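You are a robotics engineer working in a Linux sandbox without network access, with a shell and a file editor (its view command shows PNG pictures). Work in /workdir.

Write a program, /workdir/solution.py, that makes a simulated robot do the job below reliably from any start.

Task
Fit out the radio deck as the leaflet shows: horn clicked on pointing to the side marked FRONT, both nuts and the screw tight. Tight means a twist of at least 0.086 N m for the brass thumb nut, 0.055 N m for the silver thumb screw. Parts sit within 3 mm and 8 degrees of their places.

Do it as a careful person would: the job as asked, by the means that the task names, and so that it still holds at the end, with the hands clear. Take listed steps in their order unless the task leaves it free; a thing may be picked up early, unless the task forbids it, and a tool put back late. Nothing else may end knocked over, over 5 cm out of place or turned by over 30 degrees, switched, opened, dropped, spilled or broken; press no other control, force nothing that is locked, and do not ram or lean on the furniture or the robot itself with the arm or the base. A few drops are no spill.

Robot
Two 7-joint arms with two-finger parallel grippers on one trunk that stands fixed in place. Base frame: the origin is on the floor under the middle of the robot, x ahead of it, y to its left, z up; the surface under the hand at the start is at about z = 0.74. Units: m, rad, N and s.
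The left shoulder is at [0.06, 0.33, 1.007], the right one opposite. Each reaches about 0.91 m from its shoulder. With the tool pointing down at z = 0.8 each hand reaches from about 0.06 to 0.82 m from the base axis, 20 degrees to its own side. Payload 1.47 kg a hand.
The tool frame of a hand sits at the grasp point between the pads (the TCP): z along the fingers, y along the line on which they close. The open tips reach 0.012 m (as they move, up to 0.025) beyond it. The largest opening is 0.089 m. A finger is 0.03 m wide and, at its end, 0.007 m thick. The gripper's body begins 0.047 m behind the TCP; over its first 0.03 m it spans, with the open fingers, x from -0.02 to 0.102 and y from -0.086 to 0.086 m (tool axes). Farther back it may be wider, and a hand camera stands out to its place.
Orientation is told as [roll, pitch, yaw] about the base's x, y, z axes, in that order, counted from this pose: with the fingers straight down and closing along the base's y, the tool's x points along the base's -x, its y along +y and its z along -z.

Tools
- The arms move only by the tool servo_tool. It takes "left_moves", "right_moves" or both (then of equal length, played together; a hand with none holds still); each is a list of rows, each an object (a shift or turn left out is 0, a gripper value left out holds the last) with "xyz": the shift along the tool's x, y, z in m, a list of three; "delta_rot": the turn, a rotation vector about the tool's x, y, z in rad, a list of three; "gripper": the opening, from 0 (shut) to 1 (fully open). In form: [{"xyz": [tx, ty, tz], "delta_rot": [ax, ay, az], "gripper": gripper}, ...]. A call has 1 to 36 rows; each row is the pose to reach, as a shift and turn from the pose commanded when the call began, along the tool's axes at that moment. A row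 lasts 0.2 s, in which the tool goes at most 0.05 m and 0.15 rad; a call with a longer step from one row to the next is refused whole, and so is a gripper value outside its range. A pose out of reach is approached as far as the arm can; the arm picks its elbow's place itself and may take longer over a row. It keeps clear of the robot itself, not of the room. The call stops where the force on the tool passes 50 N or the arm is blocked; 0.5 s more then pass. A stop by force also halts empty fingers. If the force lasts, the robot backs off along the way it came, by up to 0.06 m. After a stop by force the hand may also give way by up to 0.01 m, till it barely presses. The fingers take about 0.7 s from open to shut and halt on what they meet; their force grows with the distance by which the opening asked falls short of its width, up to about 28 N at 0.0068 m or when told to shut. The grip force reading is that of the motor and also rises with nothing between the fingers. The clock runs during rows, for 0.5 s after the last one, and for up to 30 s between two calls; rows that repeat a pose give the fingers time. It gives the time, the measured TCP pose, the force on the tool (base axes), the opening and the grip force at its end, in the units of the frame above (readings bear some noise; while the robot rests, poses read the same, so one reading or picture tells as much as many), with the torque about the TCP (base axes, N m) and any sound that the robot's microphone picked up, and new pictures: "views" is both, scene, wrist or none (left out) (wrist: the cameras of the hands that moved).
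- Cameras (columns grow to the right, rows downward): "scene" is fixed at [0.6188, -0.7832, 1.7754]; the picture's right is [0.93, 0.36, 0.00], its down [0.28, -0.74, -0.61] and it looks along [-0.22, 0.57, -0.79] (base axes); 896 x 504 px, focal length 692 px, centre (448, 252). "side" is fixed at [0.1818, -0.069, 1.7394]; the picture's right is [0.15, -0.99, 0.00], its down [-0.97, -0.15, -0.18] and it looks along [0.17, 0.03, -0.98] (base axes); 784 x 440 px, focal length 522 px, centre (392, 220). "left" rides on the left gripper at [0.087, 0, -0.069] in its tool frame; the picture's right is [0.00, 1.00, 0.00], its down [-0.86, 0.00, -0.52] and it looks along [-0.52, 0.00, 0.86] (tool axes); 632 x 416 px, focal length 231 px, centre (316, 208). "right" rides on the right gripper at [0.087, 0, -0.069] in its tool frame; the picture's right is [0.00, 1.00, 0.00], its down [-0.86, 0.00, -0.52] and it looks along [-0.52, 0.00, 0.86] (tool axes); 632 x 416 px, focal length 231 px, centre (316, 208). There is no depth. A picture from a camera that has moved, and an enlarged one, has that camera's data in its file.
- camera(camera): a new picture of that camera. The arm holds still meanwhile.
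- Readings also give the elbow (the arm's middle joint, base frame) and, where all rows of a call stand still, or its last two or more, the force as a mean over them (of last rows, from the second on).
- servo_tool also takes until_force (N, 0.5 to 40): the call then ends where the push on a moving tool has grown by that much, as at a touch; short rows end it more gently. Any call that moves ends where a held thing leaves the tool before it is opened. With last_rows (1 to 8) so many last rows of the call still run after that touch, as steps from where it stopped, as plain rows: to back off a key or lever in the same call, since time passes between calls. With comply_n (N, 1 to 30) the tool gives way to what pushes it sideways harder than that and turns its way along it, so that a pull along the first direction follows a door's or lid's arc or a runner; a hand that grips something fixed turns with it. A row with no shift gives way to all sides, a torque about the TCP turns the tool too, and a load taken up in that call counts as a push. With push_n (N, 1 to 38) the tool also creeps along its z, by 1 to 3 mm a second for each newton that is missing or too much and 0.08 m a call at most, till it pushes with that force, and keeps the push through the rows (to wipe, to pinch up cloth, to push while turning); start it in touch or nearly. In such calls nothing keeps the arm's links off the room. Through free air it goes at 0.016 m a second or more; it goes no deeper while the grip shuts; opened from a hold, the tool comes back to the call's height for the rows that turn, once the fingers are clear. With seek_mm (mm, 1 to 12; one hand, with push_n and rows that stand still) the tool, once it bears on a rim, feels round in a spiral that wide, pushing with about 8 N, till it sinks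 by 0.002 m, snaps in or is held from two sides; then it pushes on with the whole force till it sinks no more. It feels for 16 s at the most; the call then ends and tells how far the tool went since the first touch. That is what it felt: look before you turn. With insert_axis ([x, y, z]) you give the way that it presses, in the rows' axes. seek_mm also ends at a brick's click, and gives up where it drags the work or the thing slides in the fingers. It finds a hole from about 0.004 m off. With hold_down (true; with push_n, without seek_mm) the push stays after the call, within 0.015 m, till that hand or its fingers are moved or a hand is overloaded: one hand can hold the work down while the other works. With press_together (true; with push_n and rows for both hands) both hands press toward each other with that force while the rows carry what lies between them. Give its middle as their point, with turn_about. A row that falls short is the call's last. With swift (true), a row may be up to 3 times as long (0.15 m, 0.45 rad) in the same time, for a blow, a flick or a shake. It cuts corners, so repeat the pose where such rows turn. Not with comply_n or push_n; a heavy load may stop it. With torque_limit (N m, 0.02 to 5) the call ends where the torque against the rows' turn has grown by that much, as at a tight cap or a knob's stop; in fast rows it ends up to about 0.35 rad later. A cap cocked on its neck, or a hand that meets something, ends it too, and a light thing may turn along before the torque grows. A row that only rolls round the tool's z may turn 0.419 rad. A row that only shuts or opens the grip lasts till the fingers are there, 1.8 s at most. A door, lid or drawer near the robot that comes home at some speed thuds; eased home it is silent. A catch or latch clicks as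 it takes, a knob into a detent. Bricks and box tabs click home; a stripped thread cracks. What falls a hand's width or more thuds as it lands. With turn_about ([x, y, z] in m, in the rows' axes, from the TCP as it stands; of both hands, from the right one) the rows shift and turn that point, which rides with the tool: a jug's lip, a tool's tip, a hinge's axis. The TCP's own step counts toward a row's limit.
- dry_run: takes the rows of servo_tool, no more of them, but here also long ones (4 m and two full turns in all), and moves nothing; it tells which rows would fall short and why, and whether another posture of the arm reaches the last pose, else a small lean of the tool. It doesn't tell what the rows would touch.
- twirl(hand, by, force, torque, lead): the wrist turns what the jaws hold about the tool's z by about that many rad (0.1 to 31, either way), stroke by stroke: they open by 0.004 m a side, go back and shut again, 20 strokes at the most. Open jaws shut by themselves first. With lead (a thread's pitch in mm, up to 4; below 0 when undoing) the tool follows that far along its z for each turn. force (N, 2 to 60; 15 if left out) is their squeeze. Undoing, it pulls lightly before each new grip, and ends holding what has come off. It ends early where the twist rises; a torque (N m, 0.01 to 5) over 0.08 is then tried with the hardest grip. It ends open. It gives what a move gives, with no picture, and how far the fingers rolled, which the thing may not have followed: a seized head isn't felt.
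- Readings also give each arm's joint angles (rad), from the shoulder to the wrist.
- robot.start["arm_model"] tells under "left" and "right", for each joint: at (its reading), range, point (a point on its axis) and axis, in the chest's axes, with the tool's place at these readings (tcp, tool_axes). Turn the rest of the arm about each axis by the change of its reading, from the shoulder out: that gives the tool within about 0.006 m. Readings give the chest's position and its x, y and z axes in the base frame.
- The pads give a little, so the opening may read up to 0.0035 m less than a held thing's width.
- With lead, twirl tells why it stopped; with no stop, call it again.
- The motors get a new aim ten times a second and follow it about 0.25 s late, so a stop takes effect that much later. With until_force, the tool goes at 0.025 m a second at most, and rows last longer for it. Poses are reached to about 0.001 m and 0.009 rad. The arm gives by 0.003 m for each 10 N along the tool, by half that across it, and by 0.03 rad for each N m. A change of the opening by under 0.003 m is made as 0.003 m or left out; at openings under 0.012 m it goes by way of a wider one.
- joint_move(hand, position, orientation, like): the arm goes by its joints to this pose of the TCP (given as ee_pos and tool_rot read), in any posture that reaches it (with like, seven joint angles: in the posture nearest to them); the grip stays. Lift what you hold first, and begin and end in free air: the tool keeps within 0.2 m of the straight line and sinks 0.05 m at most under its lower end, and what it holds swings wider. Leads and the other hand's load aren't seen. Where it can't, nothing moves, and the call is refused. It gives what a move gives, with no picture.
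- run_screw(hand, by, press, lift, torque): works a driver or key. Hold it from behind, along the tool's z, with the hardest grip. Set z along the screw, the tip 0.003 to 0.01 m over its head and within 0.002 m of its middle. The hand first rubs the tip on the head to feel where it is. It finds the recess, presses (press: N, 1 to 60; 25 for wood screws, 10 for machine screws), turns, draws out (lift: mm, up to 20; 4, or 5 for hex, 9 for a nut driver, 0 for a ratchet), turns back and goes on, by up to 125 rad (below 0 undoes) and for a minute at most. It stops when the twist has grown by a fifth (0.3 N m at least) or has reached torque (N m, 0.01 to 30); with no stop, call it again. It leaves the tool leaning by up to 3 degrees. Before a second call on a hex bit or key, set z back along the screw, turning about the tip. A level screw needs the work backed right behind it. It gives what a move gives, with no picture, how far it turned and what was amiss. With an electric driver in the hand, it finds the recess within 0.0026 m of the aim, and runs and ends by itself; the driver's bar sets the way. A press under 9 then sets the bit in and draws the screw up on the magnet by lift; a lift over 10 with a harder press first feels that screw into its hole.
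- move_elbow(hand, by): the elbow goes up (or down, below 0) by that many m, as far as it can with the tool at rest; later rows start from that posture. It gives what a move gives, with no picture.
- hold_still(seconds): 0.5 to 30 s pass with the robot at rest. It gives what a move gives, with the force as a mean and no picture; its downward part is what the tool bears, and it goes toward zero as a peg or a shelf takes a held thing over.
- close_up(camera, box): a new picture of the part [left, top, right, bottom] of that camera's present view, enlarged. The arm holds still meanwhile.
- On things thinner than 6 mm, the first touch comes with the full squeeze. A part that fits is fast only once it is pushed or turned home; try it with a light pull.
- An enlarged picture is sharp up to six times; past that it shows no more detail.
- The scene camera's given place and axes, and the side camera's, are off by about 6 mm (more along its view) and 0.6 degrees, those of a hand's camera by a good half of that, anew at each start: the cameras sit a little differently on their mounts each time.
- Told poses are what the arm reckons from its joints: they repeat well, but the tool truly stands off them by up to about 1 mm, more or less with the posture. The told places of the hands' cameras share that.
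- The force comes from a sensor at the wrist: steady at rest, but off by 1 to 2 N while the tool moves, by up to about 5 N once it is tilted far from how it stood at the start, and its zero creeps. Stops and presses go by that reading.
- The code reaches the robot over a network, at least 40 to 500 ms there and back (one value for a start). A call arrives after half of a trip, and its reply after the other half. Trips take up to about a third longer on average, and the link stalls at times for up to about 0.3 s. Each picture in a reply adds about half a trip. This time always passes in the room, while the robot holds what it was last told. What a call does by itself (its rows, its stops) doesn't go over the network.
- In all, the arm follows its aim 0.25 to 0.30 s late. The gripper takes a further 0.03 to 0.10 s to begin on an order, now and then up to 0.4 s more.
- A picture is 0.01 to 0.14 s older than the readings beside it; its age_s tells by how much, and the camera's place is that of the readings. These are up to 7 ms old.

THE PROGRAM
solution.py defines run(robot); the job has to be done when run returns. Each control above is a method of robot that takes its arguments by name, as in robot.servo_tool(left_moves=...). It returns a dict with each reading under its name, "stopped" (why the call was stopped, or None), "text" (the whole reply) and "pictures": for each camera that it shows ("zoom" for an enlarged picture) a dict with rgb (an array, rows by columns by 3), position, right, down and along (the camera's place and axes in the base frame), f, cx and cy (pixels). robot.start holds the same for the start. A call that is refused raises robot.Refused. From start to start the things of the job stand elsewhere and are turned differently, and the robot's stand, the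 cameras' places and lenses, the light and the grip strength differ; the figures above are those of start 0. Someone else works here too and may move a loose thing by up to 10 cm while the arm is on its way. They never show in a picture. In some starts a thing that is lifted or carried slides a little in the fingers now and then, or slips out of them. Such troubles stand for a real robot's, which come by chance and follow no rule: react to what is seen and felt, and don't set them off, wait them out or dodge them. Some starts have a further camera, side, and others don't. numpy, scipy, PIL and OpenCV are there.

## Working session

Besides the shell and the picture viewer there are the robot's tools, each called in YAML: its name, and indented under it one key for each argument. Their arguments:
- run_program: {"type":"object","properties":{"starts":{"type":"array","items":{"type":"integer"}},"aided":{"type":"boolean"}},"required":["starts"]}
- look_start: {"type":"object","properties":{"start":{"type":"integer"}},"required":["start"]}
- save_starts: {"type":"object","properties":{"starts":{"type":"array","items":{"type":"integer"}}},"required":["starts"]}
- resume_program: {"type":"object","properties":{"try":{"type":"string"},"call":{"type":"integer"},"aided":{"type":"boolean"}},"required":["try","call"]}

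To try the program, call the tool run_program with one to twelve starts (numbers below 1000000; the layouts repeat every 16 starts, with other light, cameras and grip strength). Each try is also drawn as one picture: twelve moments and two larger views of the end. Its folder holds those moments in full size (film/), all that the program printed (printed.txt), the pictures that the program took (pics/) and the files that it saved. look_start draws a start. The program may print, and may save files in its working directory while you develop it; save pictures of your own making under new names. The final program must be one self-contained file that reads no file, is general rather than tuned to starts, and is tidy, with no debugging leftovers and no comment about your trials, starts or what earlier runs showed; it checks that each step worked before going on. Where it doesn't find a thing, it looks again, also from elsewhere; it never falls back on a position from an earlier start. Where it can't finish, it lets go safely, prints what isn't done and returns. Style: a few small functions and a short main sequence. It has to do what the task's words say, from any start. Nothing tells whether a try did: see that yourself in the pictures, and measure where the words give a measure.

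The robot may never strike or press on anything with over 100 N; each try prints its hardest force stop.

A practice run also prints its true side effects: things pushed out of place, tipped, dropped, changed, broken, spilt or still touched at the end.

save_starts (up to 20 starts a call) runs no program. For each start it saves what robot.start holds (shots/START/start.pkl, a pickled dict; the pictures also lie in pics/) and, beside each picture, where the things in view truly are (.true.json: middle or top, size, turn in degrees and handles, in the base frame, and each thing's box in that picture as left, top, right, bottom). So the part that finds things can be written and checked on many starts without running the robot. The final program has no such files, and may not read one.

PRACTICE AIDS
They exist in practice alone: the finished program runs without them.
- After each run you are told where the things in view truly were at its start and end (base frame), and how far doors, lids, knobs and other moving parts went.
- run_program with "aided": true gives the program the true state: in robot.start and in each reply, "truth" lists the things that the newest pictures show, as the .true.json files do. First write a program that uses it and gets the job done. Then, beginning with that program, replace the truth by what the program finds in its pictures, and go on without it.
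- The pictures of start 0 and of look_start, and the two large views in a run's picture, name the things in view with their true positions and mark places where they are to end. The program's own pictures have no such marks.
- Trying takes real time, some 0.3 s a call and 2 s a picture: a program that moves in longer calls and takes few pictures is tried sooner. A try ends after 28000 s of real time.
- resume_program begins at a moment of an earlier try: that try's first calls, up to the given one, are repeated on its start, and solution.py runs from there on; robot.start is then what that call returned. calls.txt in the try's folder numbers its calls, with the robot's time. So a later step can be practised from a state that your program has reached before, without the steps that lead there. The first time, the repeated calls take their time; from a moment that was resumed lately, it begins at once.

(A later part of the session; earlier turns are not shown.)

```bash
cd /workdir && ls && ls src x && wc -l src/*.py && cat mk.sh && diff -r src /tmp/src_047 | wc -l
```

```text
__pycache__
mk.sh
mont.py
pics
runs
shots
show.py
show2.py
solution.py
src
start0
v
x
src:
a_geom.py
b_shape.py
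c_models.py
d_fit.py
e_hand.py
f_plan.py
g_move.py
h_see.py
i_find.py
j_carry.py
k_fit.py

x:
M15.npy
M7.npy
c1.py
c2.py
c3.py
c4.py
c5.py
c6.py
c7.py
c8.py
c9.py
cal7.npy
deck7.pkl
deck7b.pkl
dev.py
devlog.py
e1.py
e10.py
e2.py
e3.py
e4.py
e5.py
e6.py
e7.py
e8.py
e9.py
full.py
lib0.py
m.py
mount15.npy
off.py
pc.py
q.py
q2.py
r1.py
r2.py
r3.py
r4.py
r5.py
res.py
stress.py
t1.py
t10.py
t11.py
t12.py
t13.py
t14.py
t15.py
t16.py
t17.py
t18.py
t19.py
t2.py
t20.py
t21.py
t22.py
t3.py
t30.py
t31.py
t32.py
t4.py
t5.py
t6.py
t7.py
t8.py
t9.py
tab.py
   82 src/a_geom.py
  104 src/b_shape.py
  141 src/c_models.py
  144 src/d_fit.py
  180 src/e_hand.py
  241 src/f_plan.py
   69 src/g_move.py
   74 src/h_see.py
  189 src/i_find.py
  246 src/j_carry.py
  210 src/k_fit.py
 1680 total
#!/bin/bash
cd /workdir; cat src/*.py x/devlog.py "$@" > solution.py; python -m py_compile solution.py
155
```

```bash
cd /workdir && cat src/*.py | sed -n 1,720p
```

```text
"""Fits out the radio deck: servo, clamp, two nuts, horn, screw and pack, in the leaflet's order."""
from contextlib import suppress
from itertools import product

import cv2
import numpy as np
from scipy import ndimage
from scipy.spatial.transform import Rotation

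MM = 0.001
X, Y, UP = np.eye(3)


# ---------------------------------------------------------------- poses (4 x 4 matrices)

def pose(at=(0, 0, 0), turn=(0, 0, 0)):
    T = np.eye(4)
    T[:3, :3] = Rotation.from_rotvec(turn).as_matrix()
    T[:3, 3] = at
    return T


def flat(x, y, z, yaw):
    return pose((x, y, z), (0, 0, yaw))


def inv(T):
    return np.linalg.inv(T)


def apply(T, points):
    return np.asarray(points, float) @ T[:3, :3].T + T[:3, 3]


def dot(a, b):
    return (a * b).sum(-1)


def turn_of(T):
    return Rotation.from_matrix(T[:3, :3]).as_rotvec()


def yaw_of(T):
    return np.arctan2(T[1, 0] - T[0, 1], T[0, 0] + T[1, 1])


def angle(a, b):
    return np.arccos(np.clip(dot(a, b), -1, 1))


def swing(a, b):
    """The rotation vector that takes direction a to direction b by the nearest way."""
    axis = np.cross(a, b)
    return angle(a, b) * unit(axis if norm(axis) > 1e-9 else np.cross(a, np.roll(a, 1)))


def wrap(a):
    return (a + np.pi) % (2 * np.pi) - np.pi


def norm(v):
    return np.linalg.norm(v, axis=-1)


def unit(v):
    return v / (norm(v)[..., None] + 1e-12)


def raised(T, by):
    return pose(by * UP) @ T


def turned(T, turn, about):
    """T turned by a rotation vector of the base frame about a point."""
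    return pose(about, turn) @ pose(-np.asarray(about)) @ T


def between(a, b, step):
    """Poses from a (left out) to b by the nearest way, at most step apart."""
    by = inv(a) @ b
    n = int(max(norm(by[:3, 3]) / step, norm(turn_of(by)) / 0.13)) + 1
    return [a @ pose(t * by[:3, 3], t * turn_of(by)) for t in np.arange(1, n + 1) / n]


# ---------------------------------------------------------------- shapes (drawn in mm)

class Shape:
    """Edges and coloured marks to look for in pictures, and the convex solids that can hide them."""

    def __init__(self, spacing):
        self.spacing = spacing
        self.points, self.tangents = np.zeros((0, 3)), np.zeros((0, 3))
        self.solids, self.rounds, self.marks = [], [], {}

    def add(self, points, tangents):
        self.points = np.vstack([self.points, points * MM])
        self.tangents = np.vstack([self.tangents, tangents])

    def mark(self, colour, *groups):
        self.marks[colour] = np.vstack(groups) * MM

    def count(self, length, least):
        return max(least, int(length / self.spacing))

    def line(self, a, b):
        a, b = np.array(a, float), np.array(b, float)
        n = self.count(norm(b - a), 1)
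        self.add(a + np.outer((np.arange(n) + 1) / (n + 1), b - a), np.tile(unit(b - a), (n, 1)))

    def path(self, corners, z):
        for a, b in zip(corners[:-1], corners[1:]):
            self.line((*a, z), (*b, z))

    def outline(self, corners, z):
        self.path([*corners, corners[0]], z)

    def ring(self, x, y, r, z):
        count = self.count(2 * np.pi * r, 16)
        self.add(circle(x, y, r, z, count), np.cross(UP, circle(0, 0, 1, 0, count)))

    def solid(self, corners, z0, z1):
        sides = unit(np.roll(corners, -1, 0) - corners)
        out = np.c_[sides[:, 1], -sides[:, 0]]
        planes = np.c_[out, 0 * out[:, 0], (out * corners).sum(1) * MM]
        self.solids.append(np.vstack([planes, [0, 0, 1, z1 * MM], [0, 0, -1, -z0 * MM]]))

    def prism(self, corners, z0, z1, foot=True):
        corners = np.array(corners, float)
        self.solid(corners, z0, z1)
        self.outline(corners, z1)
        if foot:
            self.outline(corners, z0)
        for c in corners:
            self.line((*c, z0), (*c, z1))

    def box(self, x0, x1, y0, y1, z0, z1, foot=True):
        self.prism(rectangle(x0, x1, y0, y1), z0, z1, foot)

    def cylinder(self, x, y, r, z0, z1, foot=True, top=True):
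        self.solid(circle(x, y, r, 0, 20)[:, :2], z0, z1)
        self.rounds.append((x * MM, y * MM, r * MM, np.linspace(z0, z1, self.count(z1 - z0, 2) + 2)[1:-1] * MM))
        for z in [z0] * foot + [z1] * top:
            self.ring(x, y, r, z)

    def edges(self, eye):
        """All edge points and their directions, with the contours of round parts as seen from eye."""
        points, tangents = [self.points], [self.tangents]
        for x, y, r, zs in self.rounds:
            away = np.arctan2(eye[1] - y, eye[0] - x)
            half = np.arccos(min(1.0, r / np.hypot(eye[1] - y, eye[0] - x)))
            for a in (away - half, away + half):
                points.append(np.c_[x + r * np.cos(a) + 0 * zs, y + r * np.sin(a) + 0 * zs, zs])
                tangents.append(np.tile(UP, (len(zs), 1)))
        return np.vstack(points), np.vstack(tangents)

    def depth(self, eye, points, grow=-0.06 * MM):
        """How far along the way from each point to eye (0 to 1) the last solid is left; 0 if none is met."""
        depth = np.zeros(len(points))
        for planes in self.solids:
            gap = planes[:, 3] + grow - points @ planes[:, :3].T
            rate = (eye - points) @ planes[:, :3].T
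            t = gap / np.where(abs(rate) < 1e-12, 1e-12, rate)
            enter = np.where(rate <= -1e-12, t, 0).max(1).clip(0)
            leave = np.where(rate > -1e-12, t, 1).min(1)
            depth = np.maximum(depth, leave * (enter < leave))
        return depth


def circle(x, y, r, z, count=12):
    a = np.linspace(0, 2 * np.pi, count, endpoint=False)
    return np.c_[x + r * np.cos(a), y + r * np.sin(a), z + 0 * a]


def grid(xs, ys, zs):
    return np.stack(np.meshgrid(xs, ys, zs), -1).reshape(-1, 3)


def rectangle(x0, x1, y0, y1):
    return np.array([(x0, y0), (x1, y0), (x1, y1), (x0, y1)], float)


def rounded(half, y0, y1, r=3.0):
    a = np.radians([0, 30, 60, 90])
    arc = r * np.c_[np.cos(a), np.sin(a)]
    return np.vstack([(half - r, y0 + r) + arc[:, ::-1] * (1, -1), (half - r, y1 - r) + arc,
                      (r - half, y1 - r) + arc[:, ::-1] * (-1, 1), (r - half, y0 + r) - arc])


def deck_shape():
    """x runs from the servo's well to the tray; FRONT is on the side of -y."""
    s = Shape(1.3)
    s.box(-100, 100, -40, 40, 2, 11.1, foot=False)
    s.box(-96.1, 94.1, -29.9, 29.9, 11.1, 14.2, foot=False)
    s.outline(rectangle(-70.7, -25.7, -39.7, -30.7), 11.2)
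    s.box(-9.2, -6.8, -26.7, 26.7, 14.3, 28.5, foot=False)
    s.box(91.7, 94.1, -26.7, 26.7, 14.3, 28.5, foot=False)
    s.solid(rectangle(-6.8, 91.7, -24.3, 24.3), 14.3, 17.8)
    for d in (-1, 1):
        s.box(*sorted((-48 + d * 21.1, -48 + d * 28.4)), -13.55, 13.55, 14.3, 42, foot=False)
        s.box(*sorted((-48 + d * 28.4, -48 + d * 41.15)), -13.55, 13.55, 14.3, 44.2, foot=False)
        s.box(-69.1, -26.9, *sorted((d * 11.85, d * 13.55)), 14.3, 30, foot=False)
        s.box(-9.2, 94.1, *sorted((d * 24.3, d * 26.7)), 14.3, 28.5, foot=False)
        s.cylinder(-48 + d * 35, 0, 2.08, 44.2, 55, foot=False, top=False)
        s.ring(-91.3, d * 26.1, 0.95, 16.5)
        s.ring(-17.9, d * 26.1, 0.95, 16.5)
    return s


def servo_shape():
    s = Shape(0.9)
    s.box(-20.1, 20.1, -9.85, 9.85, 0.3, 37.5)
    s.cylinder(-10, 0, 6.9, 37.5, 39.4, foot=False)
    s.cylinder(-10, 0, 2.8, 39.4, 44.2, foot=False)
    s.ring(-10, 0, 1.3, 44.2)
    s.solid(circle(0, 0, 3.2, 0)[:, :2], 37.5, 44.2)  # the fingers must keep out of here
    s.outline(rectangle(-20.1, 20.1, -9.85, 9.85), 6.7)
    s.outline(rectangle(-20.1, 20.1, -9.85, 9.85), 24.8)
    for d in (-1, 1):
        s.box(*sorted((d * 20.1, d * 27.35)), -9.3, 9.3, 26.3, 28.5)
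        s.ring(d * 24.07, -5, 2.25, 28.7)
        s.ring(d * 24.07, 5, 2.25, 28.7)
    s.mark("grey", grid([0, 8, 16], [-6, 0, 6], [0.3, 37.5]), grid([-14, 0, 14], [-9.85, 9.85], [31, 35]))
    s.mark("yellow", circle(-10, 0, 2.1, 44.2), circle(-10, 0, 2.8, 42))
    return s


def clamp_shape():
    s = Shape(1.0)
    for d in (-1, 1):
        s.solid(rectangle(*sorted((d * 20.9, d * 42.1)), -15, 15), 0.15, 4.85)
        s.solid(rectangle(-42.1, 42.1, *sorted((d * 10.57, d * 15))), 0.15, 4.85)
        for z in (0.15, 4.85):
            s.ring(d * 35.1, 0, 2.58, z)
    for z in (0.15, 4.85):
        s.outline(rectangle(-42.1, 42.1, -15, 15), z)
        s.outline(rectangle(-20.9, 20.9, -10.57, 10.57), z)
    s.mark("blue", grid([-38, -27, 27, 38], [-10, 10], [0.15, 4.85]), grid([-10, 10], [-12.8, 12.8], [0.15, 4.85]))
    return s


def nut_shape():
    s = Shape(0.5)
    s.cylinder(0, 0, 7.02, 0, 9)
    s.ring(0, 0, 2.17, 0)
    s.ring(0, 0, 2.17, 9)
    s.mark("yellow", circle(0, 0, 4.6, 0), circle(0, 0, 4.6, 9), circle(0, 0, 7.02, 4.5))
    return s


def horn_shape():
    s = Shape(0.6)
    s.cylinder(0, 0, 7.05, 0.2, 7.5)
    s.prism([(-3.5, -28.8), (3.5, -28.8), (5.28, -3), (-5.28, -3)], 2.4, 7.3)
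    s.ring(0, 0, 3.2, 0.2)
    s.ring(0, 0, 1.62, 7.5)
    s.ring(0, -19.04, 1.45, 7.3)
    s.ring(0, -24.57, 1.45, 7.3)
    s.mark("red", circle(0, 0, 5.3, 7.5), circle(0, 0, 7.05, 4), grid([-2.7, 2.7], [-10, -15, -22], [2.4, 7.3]))
    return s


def screw_shape():
    s = Shape(0.45)
    s.cylinder(0, 0, 6.3, 10.7, 18.6)
    s.cylinder(0, 0, 5.77, 18.6, 19.1, foot=False)
    s.cylinder(0, 0, 3.5, 7.5, 10.7, top=False)
    s.cylinder(0, 0, 1.2, 0.2, 7.5, top=False)
    s.mark("grey", circle(0, 0, 4.5, 19.1), circle(0, 0, 4.9, 10.7), circle(0, 0, 6.3, 15), circle(0, 0, 1.2, 3, 6))
    return s


def pack_shape():
    s = Shape(1.3)
    s.box(-47.8, 47.8, -23.35, 23.35, 0.3, 24.5)
    s.line((-47.8, 9, 24.5), (47.8, 9, 24.5))
    s.ring(42.1, 1.8, 2.7, 24.5)
    s.ring(42.1, -13.3, 2.7, 24.5)
    along = [-40, -30, -10, 10, 30, 40]
    s.mark("yellow", grid(along, [11.5, 21], [24.5]), grid(along, [-15, 0, 15], [0.3]), grid(along, [-23.35, 23.35], [12]))
    s.mark("grey", grid(along[:-1], [-20, -12, 5], [24.5]))
    return s


def finger_shape():
    """x across the finger, y up from its tip, z outward from the face of its pad."""
    s = Shape(0.7)
    pad, plate = rounded(14.6, 1.25, 36), rounded(15.6, 0, 38)
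    s.solid(pad, 0.2, 2.3)
    s.solid(plate, 2.3, 7.3)
    s.solid(rounded(8.2, 6, 50), 7.3, 14)
    for corners, z in ((pad, 0.2), (plate, 7.3)):
        s.path([(-corners[3, 0], 27), *corners[12:], *corners[:4], (corners[3, 0], 27)], z)
    s.line((14.7, 0.9, 2.3), (14.7, 0.9, 7.3))
    return s


def tip_reach(width):
    """How far the finger tips lie beyond the TCP at an opening; they swing on links of 55 mm."""
    return np.sqrt(0.055 ** 2 - (width / 2 - 0.0089) ** 2) - 0.0304


def finger_poses(width):
    return [flat(0, 0, 0, side) @ pose((0, width / 2, tip_reach(width)), (-np.pi / 2, 0, 0)) for side in (0, np.pi)]


def board_shape():
    """The board under the deck, with the rests of the clamp and the horn, and the screw's holder."""
    s = Shape(5.0)
    s.box(-301, 301, -111, 111, -10, 0)
    s.box(-246.5, -240.5, 22.5, 68.5, 0, 8)
    s.box(-192, -186, 22.5, 68.5, 0, 8)
    s.box(-141, -129, 36.5, 42.5, 0, 2.5)
    s.cylinder(-135, 62, 2.5, 0, 3)
    s.box(135, 145, -55, -45, 0, 1.5)
    for side in (-1, 1):
        s.box(*sorted((140 + 2.4 * side, 140 + 6 * side)), -55, -45, 0, 9)
        s.box(135, 145, *sorted((2.4 * side - 50, 6 * side - 50)), 0, 9)
    return s


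def holder_shape():
    s = Shape(5.0)
    s.cylinder(140, -50, 6.1, 0, 9)
    return s


DECK, BOARD, HOLDER, FINGER = deck_shape(), board_shape(), holder_shape(), finger_shape()


# ---------------------------------------------------------------- pictures and edge fitting

class Picture:
    """An image with its lens and the pose of its camera (x right, y down, z along the view)."""

    def __init__(self, data, frame=np.eye(4)):
        self.rgb = np.asarray(data["rgb"])
        self.f, self.centre = data["f"], np.array([data["cx"], data["cy"]]) - 0.5
        self.size = np.array(self.rgb.shape[1::-1])
        self.told = pose(data["position"])
        axes = np.array([data["right"], data["down"], data["along"]]).T
        self.told[:3, :3] = Rotation.from_matrix(axes).as_matrix()
        self.camera = self.told = frame @ self.told
        self.screens, self.fields = [], {}
        self.smooth = cv2.GaussianBlur(self.rgb.astype(np.float32), (0, 0), 0.9)

    def pixels(self, local):
        return self.f * local[..., :2] / np.maximum(local[..., 2:], 1e-3) + self.centre

    def project(self, points):
        return self.pixels(apply(inv(self.camera), points))

    def at_height(self, uv, z):
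        """Where the rays through these pixels meet a level."""
        rays = np.concatenate([(uv - self.centre) / self.f, np.ones_like(uv[..., :1])], -1) @ self.camera[:3, :3].T
        return self.camera[:3, 3] + rays * (z - self.camera[2, 3]) / np.minimum(rays[..., 2:], -1e-3)

    def inside(self, uv, margin=3):
        return ((uv > margin) & (uv < self.size - 1 - margin)).all(-1)

    def screened(self, points):
        """Which points are covered by the hand or by another known thing."""
        hidden = np.zeros(len(points), bool)
        for shape, T, grow in self.screens:
            hidden |= shape.depth(apply(inv(T), self.camera[:3, 3]), apply(inv(T), points), grow) > 0
        return hidden


def sample(image, uv):
    uv = uv.astype(np.float32)
    return cv2.remap(image, uv[..., 0], uv[..., 1], cv2.INTER_LINEAR, borderMode=cv2.BORDER_REPLICATE)


def visible_edges(shape, picture, seen):
    """The shape's edge points in view, none twice in a place, with their pixels and normals; seen is its pose in the camera."""
    eye = inv(seen)[:3, 3]
    points, tangents = shape.edges(eye)
    uv = picture.pixels(apply(seen, points))
    along = picture.pixels(apply(seen, points + 0.1 * MM * tangents)) - uv
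    keep = picture.inside(uv) & (norm(along) > 0.03 * MM * picture.f / norm(eye))
    keep[keep] = (shape.depth(eye, points[keep]) == 0) & ~picture.screened(apply(picture.camera @ seen, points[keep]))
    cells = np.floor(uv[keep] * norm(eye) / (0.8 * shape.spacing * MM * picture.f)) @ (1, 4096)
    keep = np.flatnonzero(keep)[np.sort(np.unique(cells, return_index=True)[1])]
    return points[keep], uv[keep], unit(along[keep])[:, ::-1] * (1, -1)


def nearest_edges(picture, uv, normals, reach):
    """The offset along each normal (pixels) of the likeliest edge within reach, and its contrast."""
    step = max(0.5, reach / 12)
    offsets = np.arange(-np.ceil(reach / step) - 2, np.ceil(reach / step) + 3) * step
    across = uv[:, None] + offsets[:, None] * normals[:, None]
    side = (normals[:, ::-1] * (1, -1))[:, None] * max(1.5, step)
    profile = sum(sample(picture.smooth, across + k * side) for k in (-1, 0, 1)) / 3
    slope = norm(profile[:, 2:] - profile[:, :-2]) / (2 * min(step, 1.0))
    before, peak, after = slope[:, :-2], slope[:, 1:-1], slope[:, 2:]
    worth = np.sqrt(peak) * np.exp(-0.7 * (offsets[2:-2] / reach) ** 2) * (peak >= before) * (peak > after)
    best = np.arange(len(uv)), worth.argmax(1)
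    bend = np.minimum(before[best] - 2 * peak[best] + after[best], -1e-6)
< truncated lines 398-428 >
...pairs of shape and picture, and seen_at(x) gives each shape's pose in its camera. The shapes are
    first slid whole by up to slides, then each edge point looks for its edge within reaches (all in mm).
    Also returns, for each edge point in view, whether it was found.
    """
    spread = np.array(spread, float)
    x = np.zeros(len(spread))
    for stage, reach in enumerate([*slides, *reaches]):
        poses = seen_at(x)
        nudged = [seen_at(x + 1e-6 * e) for e in np.eye(len(x))]
        rows, misses, weights, found = [], [], [], []
        for k, (shape, picture) in enumerate(views):
            points, uv, normals = visible_edges(shape, picture, poses[k])
            if len(points) < 5:
                continue
            scale = picture.f * MM / np.median(apply(poses[k], points)[:, 2])
            if stage < len(slides):
                offset = normals @ best_slide(picture, uv, normals, reach * scale)[0]
                contrast = np.full(len(uv), 9.0)
            else:
                offset, contrast = nearest_edges(picture, uv, normals, max(1.5, reach * scale))
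            rows.append(np.array([((picture.pixels(apply(n[k], points)) - uv) * normals).sum(1)
                                  for n in nudged]).T / (1e-6 * scale))
            misses.append(offset / scale)
            weights.append(contrast ** 2 / (contrast ** 2 + 9) * min(1.0, scale / 4) ** 2)
            found.append((contrast > 2) & (abs(offset) < max(0.9, 0.3 * scale)))
        if not rows:
            return x, np.zeros(1, bool)
        J, miss, weight = np.vstack(rows), np.concatenate(misses), np.concatenate(weights)
        dx = np.zeros(len(x))
        for _ in range(6):
            w = weight / (1 + ((miss - J @ dx) / (0.3 * reach)) ** 2) / max(0.6, reach) ** 2
            dx = np.linalg.solve((J.T * w) @ J + np.diag(spread ** -2), (J.T * w) @ miss - x / spread ** 2)
        x = x + dx
    return x, np.concatenate(found)


def fit_pose(shape, picture, guess, spread, slides, axes=np.eye(3), **options):
    """A shape's pose near a guess, and which of its edges were found; spread is along and about the axes."""
    middle = apply(guess, shape.points.mean(0))

    def moved(x):
        return pose(axes @ x[:3]) @ turned(guess, axes @ x[3:], middle)
    x, found = fit_edges([(shape, picture)], lambda x: [inv(picture.camera) @ moved(x)], spread, slides, **options)
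    return moved(x), found


# ---------------------------------------------------------------- one arm with its gripper and camera

FULL_OPENING = 0.0887
GIVE = 0.0005  # m for each N of push
DOWN = pose(turn=(0, np.pi, 0))
UPPER_ARM, FOREARM, WRIST_OFFSET, WRIST_TO_TCP = 0.2977, 0.3511, 0.076, 0.247


class Trouble(Exception):
    """A step did not work; the message says what was seen or felt."""


class Hand:
    """Its poses are in the world, which is the deck's frame once the deck is found; base is the robot's pose there."""

    def __init__(self, robot, side):
        self.robot, self.side, self.reply = robot, side, robot.start
        self.sign = 1 if side == "left" else -1
        self.base, self.fix, self.drift = np.eye(4), np.eye(4), np.zeros(3)
        self.root = np.add(robot.start["chest position"], robot.start["arm_model"][side]["point"][0])
        self.tool = self.read_pose()
        picture = Picture(robot.start["pictures"][side])
        self.lens = picture.f, picture.centre, picture.size
        self.mount = inv(self.tool) @ picture.told
        self.parked, self.gripped = False, 0

    def read(self, name):
        return np.array(self.reply[f"{self.side}_{name}"], float)

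    def read_pose(self):
        turn = Rotation.from_euler("xyz", self.read("tool_rot")).as_rotvec()
        return self.base @ pose(self.read("ee_pos") + self.drift, turn) @ DOWN

    @property
    def width(self):
        return float(self.read("grip_width"))

    @property
    def shoulder(self):
        return apply(self.base, self.root)

    def anchor(self, deck):
        """Moves the world's origin to where this hand's camera saw the deck."""
        self.base, self.tool = inv(deck) @ self.base, inv(deck) @ self.tool

    def posture(self, at, axis):
        """With the elbow up: the span from shoulder to wrist, the wrist's bend, and where its roll is zero."""
        top = at - WRIST_TO_TCP * axis - self.shoulder
        forearm = unit(top)
        for _ in range(4):
            zero = unit(forearm - dot(forearm, axis)[..., None] * axis)
            wrist = top - WRIST_OFFSET * zero
            span, out = norm(wrist), unit(wrist)
            cosine = (FOREARM ** 2 + span ** 2 - UPPER_ARM ** 2) / (2 * FOREARM * span)
            droop = 0.22 + np.arccos(np.clip(cosine, -1, 1))[..., None]
            forearm = np.cos(droop) * out - np.sin(droop) * unit(UP - out[..., 2:] * out)
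        return span, angle(forearm, axis), zero

    def roll(self, T):
        zero = self.posture(T[..., :3, 3], T[..., :3, 2])[2]
        return np.arctan2(dot(T[..., :3, 1], zero), dot(T[..., :3, 0], zero))

    def rolled(self, at, axis, roll):
        """The tool pose at a place, pointing along axis, with the last joint at about that angle."""
        zero = self.posture(at, axis)[2]
        x = np.cos(roll) * zero - np.sin(roll) * np.cross(axis, zero)
        T = pose(at)
        T[:3, :3] = np.c_[x, np.cross(axis, x), axis]
        return T

    def present_roll(self):
        joint = self.sign * self.read("joint angles")[6]
        return joint + wrap(self.roll(self.tool) - joint)

    def strain(self, T):
        """How awkward tool poses are for this arm; infinite where they are out of reach."""
        span, bend, _ = self.posture(T[..., :3, 3], T[..., :3, 2])
        roll = abs(self.roll(T))
        across = -self.sign * apply(inv(self.base), T[..., :3, 3] - WRIST_TO_TCP * T[..., :3, 2])[..., 1]
        beyond = np.maximum(0, [40 * (span - 0.615), 4 * (0.28 - span), 2 * (roll - 2.3), 2 * (0.8 - bend),
                                2 * (bend - 2.0), 3 * across]).sum(0)
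        within = (0.2 < span) & (span < 0.641) & (0.5 < bend) & (bend < 2.5) & (roll < 2.8) & (across < 0.25)
        return np.where(within, 0.5 * span + 0.02 * roll + beyond, np.inf)

    def call(self, control, **arguments):
        """Any control other than rows that moves this arm."""
        self.reply = getattr(self.robot, control)(hand=self.side, **arguments)
        self.tool = self.read_pose()
        return self.reply

    def is_at(self, T):
        told = self.read_pose()
        return norm(T[:3, 3] - told[:3, 3]) < 3.5 * MM and norm(turn_of(inv(T) @ told)) < 0.03

    def raise_elbow(self):
        """The elbow wanders sideways on long moves; it goes back up once it leans over."""
        out = unit(self.tool[:3, 3] - WRIST_TO_TCP * self.tool[:3, 2] - self.shoulder)
        elbow = apply(self.base, self.read("elbow")) - self.shoulder
        if abs(elbow @ unit(np.cross(out, UP))) > 0.07:
            self.call("move_elbow", by=0.3)

    def follow(self, poses, opening=None, **options):
        """Goes through tool poses, one to a row. Tells whether it got through without a stop."""
        while poses:
            poses = between(self.tool, poses[0], 0.04)[:-1] + poses
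            steps = [inv(self.tool) @ T for T in poses[:36]]
            rows = [{"xyz": T[:3, 3].tolist(), "delta_rot": turn_of(T).tolist()} for T in steps]
            if opening is not None:
                rows[0]["gripper"] = float(min(1, opening / FULL_OPENING))
            self.reply = self.robot.servo_tool(**{f"{self.side}_moves": rows}, **options)
            aim, poses = poses[len(steps) - 1], poses[36:]
            there = self.is_at(aim) and not self.reply["stopped"] and "push_n" not in options
            self.tool = aim if there else self.read_pose()
            if self.width < self.gripped - 3 * MM:
                self.gripped = 0
                raise Trouble("it slipped in the fingers")
            if self.reply["stopped"]:
                return False
        return True

    def leg(self, goal):
        """Poses from here straight to goal, with the last joint kept within its range and the wrist kept bent."""
        a, first, last = self.tool, self.present_roll(), self.roll(goal)
        shift, lean = goal[:3, 3] - a[:3, 3], goal[:3, 2] - a[:3, 2]
        t = np.linspace(0, 1, int(max(norm(shift) / 0.02, abs(last - first) / 0.09, norm(lean) / 0.05)) + 2)[:, None]
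        places, inward = a[:3, 3] + t * shift, unit((self.shoulder - goal[:3, 3]) * (1, 1, 0))
        for bow in (0, 0.2, 0.4, 0.6):
            axes = unit(a[:3, 2] + t * lean + 4 * t * (1 - t) * bow * inward)
            bends = self.posture(places, axes)[1]
            if bends.min() > min(0.6, bends[0], bends[-1]) - 0.05:
                break
        return [self.rolled(*each) for each in zip(places, axes, first + t[:, 0] * (last - first))]

    def jump(self, goal):
        """Goes to a pose by the joints, into the usual posture."""
        T = inv(self.base) @ goal @ inv(DOWN)
        self.call("joint_move", position=(T[:3, 3] - self.drift).tolist(),
                  orientation=Rotation.from_matrix(T[:3, :3]).as_euler("xyz").tolist(),
                  like=[0.5, 0.2, 0.1, 2.2, 0, 0.9, float(self.sign * self.roll(goal))])

    def straight(self, goal, step=0.02, **options):
        return self.follow(between(self.tool, goal, step), **options)

    def press(self, force, rows=10, **feel):
        """Pushes straight down with a force, then takes the strain off the arm again."""
        if self.follow([self.tool] * rows, push_n=force, insert_axis=(-self.tool[2, :3]).tolist(), **feel):
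            text = self.reply["text"]
            self.follow([raised(self.tool, GIVE * force)] * 2)
            self.tool = self.read_pose()
            return text
        return self.reply["text"]

    def twist(self, by, opening, **options):
        """Sets the fingers, then turns the last joint alone."""
        turns = np.linspace(0, by, int(abs(by) / 0.2) + 2)
        return self.follow([self.tool @ flat(0, 0, 0, a) for a in turns], opening, **options)

    def grip(self, opening):
        self.follow([self.tool] * 3, opening=opening)

    def picture(self, point=None, radius=None):
        """The camera's whole view, or a close-up of a ball round a point. It also tells the tool's exact pose."""
        if point is None:
            data = self.robot.camera(camera=self.side)["pictures"][self.side]
        else:
            f, centre, size = self.lens
            local = apply(inv(self.tool @ self.mount @ self.fix), point)
            depth = max(local[2], 0.03)
            half = size / 2 * np.clip(2 * f * radius * norm(local) / depth ** 2 / size[1], 1 / 6, 1)
            middle = np.clip(f * local[:2] / depth + centre, half, size - half)
            box = np.r_[middle - half, middle + half].round().astype(int).tolist()
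            data = self.robot.close_up(camera=self.side, box=box)["pictures"]["zoom"]
        picture = Picture(data, self.base)
        self.tool = picture.told @ inv(self.mount)
        self.drift = apply(inv(self.base), self.tool[:3, 3]) - self.read("ee_pos")
        picture.camera = picture.told @ self.fix
        picture.screens = [(FINGER, self.tool @ T, 0.8 * MM) for T in finger_poses(self.width)]
        return picture


# ---------------------------------------------------------------- the parts, and how to take them where they belong

TABLE = -10 * MM
LEANS = np.radians(np.add.outer([0, 90, 180, -90], [0, 15, 35, 45, 55, 75]).ravel())
PAD_SPOTS = np.array([(0, 7), (0, 5), (0, 3.2), (9, 5), (-9, 5), (9, 3.2), (-9, 3.2), (11, 3.8), (-11, 3.8),
                      (12.5, 5), (-12.5, 5)]) * MM
YAWS = np.radians(np.arange(0, 360, 15))
ROOM_TO_TAKE, ROOM_TO_LEAVE = 10 * MM, 4.5 * MM


def grasps_of(pinches):
    """Tool poses in a part's frame, with their widths and how loosely they hold.

    A pinch is the yaw of the line on which the fingers close (None: the part's z), the width and the point taken.
    """
    poses, widths, costs = [], [], []
    for yaw, width, point in pinches:
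        frame = pose(np.array(point) * MM, (np.pi / 2, 0, 0) if yaw is None else (0, 0, yaw - np.pi / 2))
        for flip in (0, np.pi):
            for lean in LEANS:
                T = frame @ pose(turn=(0, np.pi + lean, 0)) @ flat(0, 0, 0, flip)
                for aside, deep in PAD_SPOTS:
                    poses.append(T @ pose((aside, 0, deep - tip_reach(width * MM))))
                    widths.append(width * MM)
                    costs.append(60 * (0.007 - deep) + 40 * abs(aside))
    return np.array(poses), np.array(widths), np.array(costs)


class Part:
    """ups are the directions of its own frame that can point up while it lies still, the usual one first.

    It is put into its seat by the first of its pinches; the others only serve to move it.
    x is its place on the deck. levels are its heights (mm): where it begins to go in, where it is surely in,
    where it is let go, and where it ends. It comes down aside of x where something stands close by.
    """

    def __init__(self, name, shape, ups, pinches, x, levels, yaws=(0,), aside=0):
        self.name, self.shape, self.yaws, self.lead_in = name, shape, yaws, np.array([aside, 0, 7]) * MM
        self.entry, self.inside, self.level, self.home = np.array(levels) * MM
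        self.seat = pose((x * MM, 0, self.level))
        self.middle = (shape.points.min(0) + shape.points.max(0)) / 2
        self.radius = norm(shape.points - self.middle).max()
        self.rests = [self.resting(pose(turn=swing(up, UP))) for up in ups]
        self.grasps, self.widths, self.looseness = grasps_of(pinches)
        self.seating = np.arange(len(self.grasps)) < len(self.grasps) / len(pinches)
        self.round, self.gaudy = len(yaws) > 2, name in ("clamp", "horn")  # nothing near has their colours
        self.pose, self.grasp, self.held, self.misses = None, None, None, []
        self.seated, self.fast, self.done = False, False, False

    def resting(self, T):
        """The pose turned as T, with its middle over the origin and its lowest point at z = 0."""
        return pose((*-apply(T, self.middle)[:2], -apply(T, self.shape.points)[:, 2].min())) @ T

    def twins(self, T):
        """The poses that look the same as T. Of a round part on its side, those with x level."""
        if self.round and abs(T[2, 2]) < 0.7:
            return [T @ flat(0, 0, 0, np.arctan2(-T[2, 0], T[2, 1]))]
        return [T @ flat(0, 0, 0, yaw) for yaw in self.yaws]

    def like(self, T, other):
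        """The pose that looks the same as T and is turned the least from the other."""
        if self.round:
            return T @ flat(0, 0, 0, yaw_of(inv(T) @ other))
        return min(self.twins(T), key=lambda twin: norm(turn_of(inv(twin) @ other)))

    def offset(self, T, other):
        """How far apart, and how far turned from each other, two poses of the part are."""
```

```bash
cd /workdir && diff -r /tmp/src_047 src; cat x/stress.py
```

```text
diff -r /tmp/src_047/c_models.py src/c_models.py
67a68
>     s.ring(0, 0, 3.2, 0.2)
127c128
<     s.box(138, 142, -52, -48, 0, 1.5)
---
>     s.box(135, 145, -55, -45, 0, 1.5)
diff -r /tmp/src_047/f_plan.py src/f_plan.py
48c48
<         self.round = len(yaws) > 2
---
>         self.round, self.gaudy = len(yaws) > 2, name in ("clamp", "horn")  # nothing near has their colours
78c78
<     across = np.pi / 2
---
>     across, nut = np.pi / 2, nut_shape()
83c83
<     nuts = [Part(name, nut_shape(), [UP, Y], [(0, 14.2, (0, 0, 6.3))], x, (57.2, 54.9, 53.9, 49.6), YAWS)
---
>     nuts = [Part(name, nut, [UP, Y], [(0, 14.2, (0, 0, 6.3))], x, (57.2, 54.9, 53.9, 49.6), YAWS)
85c85,86
<     horn = Part("horn", horn_shape(), [UP, -UP, X, -X], [(0, 14.1, (0, 0, 6.2)), (across, 35.9, (0, -10.9, 6.2))],
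---
>     horn = Part("horn", horn_shape(), [UP, -UP, unit(Y + 8 * X), unit(Y - 8 * X)],
>                 [(0, 14.1, (0, 0, 6.2)), *((across + side / 8, 35.9, (0, -10.9, 3.8)) for side in (-1, 1))],
88c89
<                  -58, (64, 60.6, 60.1, 57), YAWS)
---
>                  -58, (64, 61.2, 60.1, 57), YAWS)
202a204,206
>         leave = there
>         if part.radius < 0.02:  # a light part may, as a last resort, be let go from just above the board
>             leave = np.minimum(there, 20 + costs_at([raised(T, 0.018) for T in stops], ROOM_TO_TAKE))
204c208
<             via = there + (there + best).min((1, 2))[:, None, None] + 1
---
>             via = leave + (there + best).min((1, 2))[:, None, None] + 1
236c240
<         return sum(clear[relief.cells(points + t * way)].min() for t in (0.2, 0.5, 1)) - 200 * way[1]
---
>         return sum(clear[relief.cells(points + t * way)].min() for t in (0.2, 0.5, 1)) - 200 * abs(part.place[1] + way[1])
diff -r /tmp/src_047/i_find.py src/i_find.py
31,33c31,33
< def stands_out(image, size):
<     """What is left of an image when all patches wider than size are taken away."""
<     return cv2.morphologyEx(image.astype(np.float32), cv2.MORPH_TOPHAT, np.ones((size, size)))
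---
> def stands_out(image, *sizes):
>     """What is left of an image when all patches larger than one of the sizes are taken away."""
>     return np.min([cv2.morphologyEx(image.astype(np.float32), cv2.MORPH_TOPHAT, np.ones(size)) for size in sizes], 0)
40c40
<         return stands_out(tint(rgb, "grey") * (light < 0.65), 58)
---
>         return stands_out(tint(rgb, "grey") * (light < 0.65), (58, 58))
42c42
<         return stands_out(tint(rgb, "grey") * (light > 0.65), 21)
---
>         return stands_out(tint(rgb, "grey") * (light > 0.65), (1, 27), (27, 1))
44c44
<         return stands_out(np.log((rgb[..., 1] + 6) / (rgb[..., 2] + 6)), 19) * tint(rgb, "yellow")
---
>         return stands_out(np.log((rgb[..., 1] + 6) / (rgb[..., 2] + 6)), (1, 21), (21, 1)) * tint(rgb, "yellow")
48c48
< def sightings(job, part, picture, on_deck, count=4):
---
> def sightings(job, part, picture, count=4):
55c55
<         cv2.fillConvexPoly(heed, outline, 0.3 * (on_deck and shape is DECK and part.name != "servo"))
---
>         cv2.fillConvexPoly(heed, outline, 0.6 * (part.name != "servo" and shape is not part.shape))
129a130,131
>     ray = np.linspace(picture.camera[:3, 3], place, 300)
>     place = [*ray[ray[:, 2] - part.middle[2] < relief.low[relief.cells(ray)]], place][0]
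131c133
<     usual, other = np.split(part.rests, [2 if part.name == "screw" else 1])
---
>     usual, other = np.split(part.rests, [3 if part.name == "screw" else 1])
133a136,139
>     top = relief.wide[relief.cells(place)]
>     if part.gaudy and top > 0.01:
>         perches = [pose(top * UP, tip) for slope in (0.3, 0.6) for tip in circle(0, 0, slope, 0, 8)]
>         yield guesses(part, picture, place, perches, usual, reach)
143c149
<     trust = 1 if expected else 1 - doubt * min(1, 230 / len(found))
---
>     trust = 1 if expected or part.gaudy else 1 - doubt * min(1, 230 / len(found))
180c186
<                 for place in sightings(job, part, picture, job.looks.count(k) > 1) if part.pose is None else []:
---
>                 for place in sightings(job, part, picture) if part.pose is None else []:
diff -r /tmp/src_047/j_carry.py src/j_carry.py
92,95c92,94
< def end_on(hand, part):
<     """Whether the camera looks along the axis of a round part in the fingers, and so can't tell how deep it sits."""
<     ray = unit(apply(part.held, part.middle) - hand.mount[:3, 3])
<     return part.round and abs(ray @ part.held[:3, 2]) > 0.93
---
> def sight_line(hand, part):
>     """From the camera to the held part, in the tool's frame. Along it, pictures tell little."""
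>     return unit(apply(part.held, part.middle) - hand.mount[:3, 3])
115c114
<     if end_on(hand, part):
---
>     if part.round and abs(sight_line(hand, part) @ part.held[:3, 2]) > 0.93:
118c117,118
<         axes, spread = pose(turn=swing(axes[:, 2], -UP))[:3, :3] @ axes, (0.001, 0.0004, 0.004, 0.01, 0.08, 0.02)
---
>         aside, down = (0.003, 0.00001) if part.name == "screw" else (0.001, 0.004)  # the screw's depth is found by touch
>         axes, spread = pose(turn=swing(axes[:, 2], -UP))[:3, :3] @ axes, (aside, 0.0004, down, 0.01, 0.08, 0.02)
167c167
< def set_down(job, hand, part, goal, margin=0.012):
---
> def set_down(job, hand, part, goal, margin=0.02):
188,189c188
<     start = hand.tool
<     hand.straight(pose(-3.8 * MM * Y) @ start)
---
>     hand.straight(hand.tool @ pose(-np.copysign(3.8 * MM, hand.tool[1, 1]) * Y))
192,193c191,192
<     tip = hand.read_pose() @ part.held
<     part.held = inv(hand.read_pose()) @ raised(tip, part.entry - tip[2, 3])
---
>     tool, ray = hand.read_pose(), sight_line(hand, part)
>     part.held = pose(ray * (part.entry - (tool @ part.held)[2, 3]) / (ray @ tool[2, :3])) @ part.held
215c214
<         if end_on(hand, part):
---
>         if part.name == "screw":
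diff -r /tmp/src_047/k_fit.py src/k_fit.py
48,53c48,59
<     hand, stand = stand_over(job, horn.seat[:3, 3] - 0.029 * Y + 1.5 * MM * UP, 0.045, (-np.pi / 2, np.pi / 2))
<     if descend(hand, stand):
<         hand.grip(0.018)
<         hand.grip(0)
<         hand.grip(0.03)
<     glide(hand, [raised(stand, 0.022)])
---
>     tips = horn.seat[:3, 3] + (0, -0.029, 0.0015)
>     for _ in range(3):
>         hand, stand = stand_over(job, tips, 0.045, (-np.pi / 2, np.pi / 2))
>         if descend(hand, stand):
>             hand.grip(0.018)
>             hand.grip(0)
>             hand.grip(0.03)
>         glide(hand, [raised(stand, 0.022)])
>         T = measure(job, hand, horn, horn.level)
>         if T is None or not 0.035 < abs(yaw_of(T)) < 0.2:
>             return
>         tips[0] -= 0.015 * yaw_of(T)
149c155
<     """After a failed step: empties the fingers, draws the hand up, and looks where the part has got to."""
---
>     """After a failed step: empties the fingers, draws the hand up, and looks where the part and the deck have got to."""
159a166
>     stand_over(job, np.r_[part.seat[:2, 3], 0.1], 0.04, YAWS)
RNG=np.random.default_rng(0); ARM=[None]
_cy=carry
def carry(job,hand,part,goal,margin=0.012):
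    if getattr(part,'dropped',False): return _cy(job,hand,part,goal,margin)
    part.dropped=True
    n=len(hand.leg(goal@inv(part.held))); ARM[0]=int(RNG.uniform(0.1,1.35)*n); print('ARMED',ARM[0],n)
    _cy(job,hand,part,goal,margin)
    if ARM[0] is not None: drop(hand)
def drop(hand):
    ARM[0]=None; g,hand.gripped=hand.gripped,0
    hand.grip(hand.width+.008); print('DROP at',(hand.tool[:3,3]*1e3).round(0),'call',hand.robot.n); hand.gripped=g; hand.grip(0); hand.grip(0)
_gl=glide
def glide(hand,way,opening=None):
    if ARM[0] is None or len(way)<3 : return _gl(hand,way,opening)
    if ARM[0]>=len(way): ARM[0]-=len(way); return _gl(hand,way,opening)
    _gl(hand,way[:ARM[0]+1],opening); drop(hand)
def run(robot):
    global RNG
    import traceback
    RNG=np.random.default_rng(int(robot.start['pictures']['left']['rgb'].sum()))
    t0=_time.time(); out=_sys.stdout; _sys.stdout=open('full.txt','w',buffering=1)
    try:
        job=Job(robot); servo,clamp,n1,n2,horn,screw,pack=job.parts
        find_deck(job)
        for hand in job.hands: calibrate(job,hand)
        search(job,job.parts,job.hand.tool[:3,3])
        for part in job.parts:
            snap('to_'+part.name.split()[0])
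            try:
                if part in (horn,screw) and not (servo.done and (part is horn or horn.done)): continue
                if part is horn: aim_at_spline(job,servo,horn)
                if part is screw: screw.seat[:2,3]=horn.pose[:2,3]
                fit(job,part,click_on if part is horn else None)
            except Trouble as t: print('Stopped',t)
    except Exception: traceback.print_exc(file=_sys.stdout)
    finally:
        _sys.stdout.close(); _sys.stdout=out; dump()
        L=open('full.txt').read().split('\n'); names=tuple(q.name+':' for q in JOB[0].parts)+('Stopped','Traceback')
        print('; '.join(l[:60] for l in L if l.startswith(names) and 'slipped' not in l)[:600],'| done',sum(q.done for q in JOB[0].parts),'real %.0f'%(_time.time()-t0))
```

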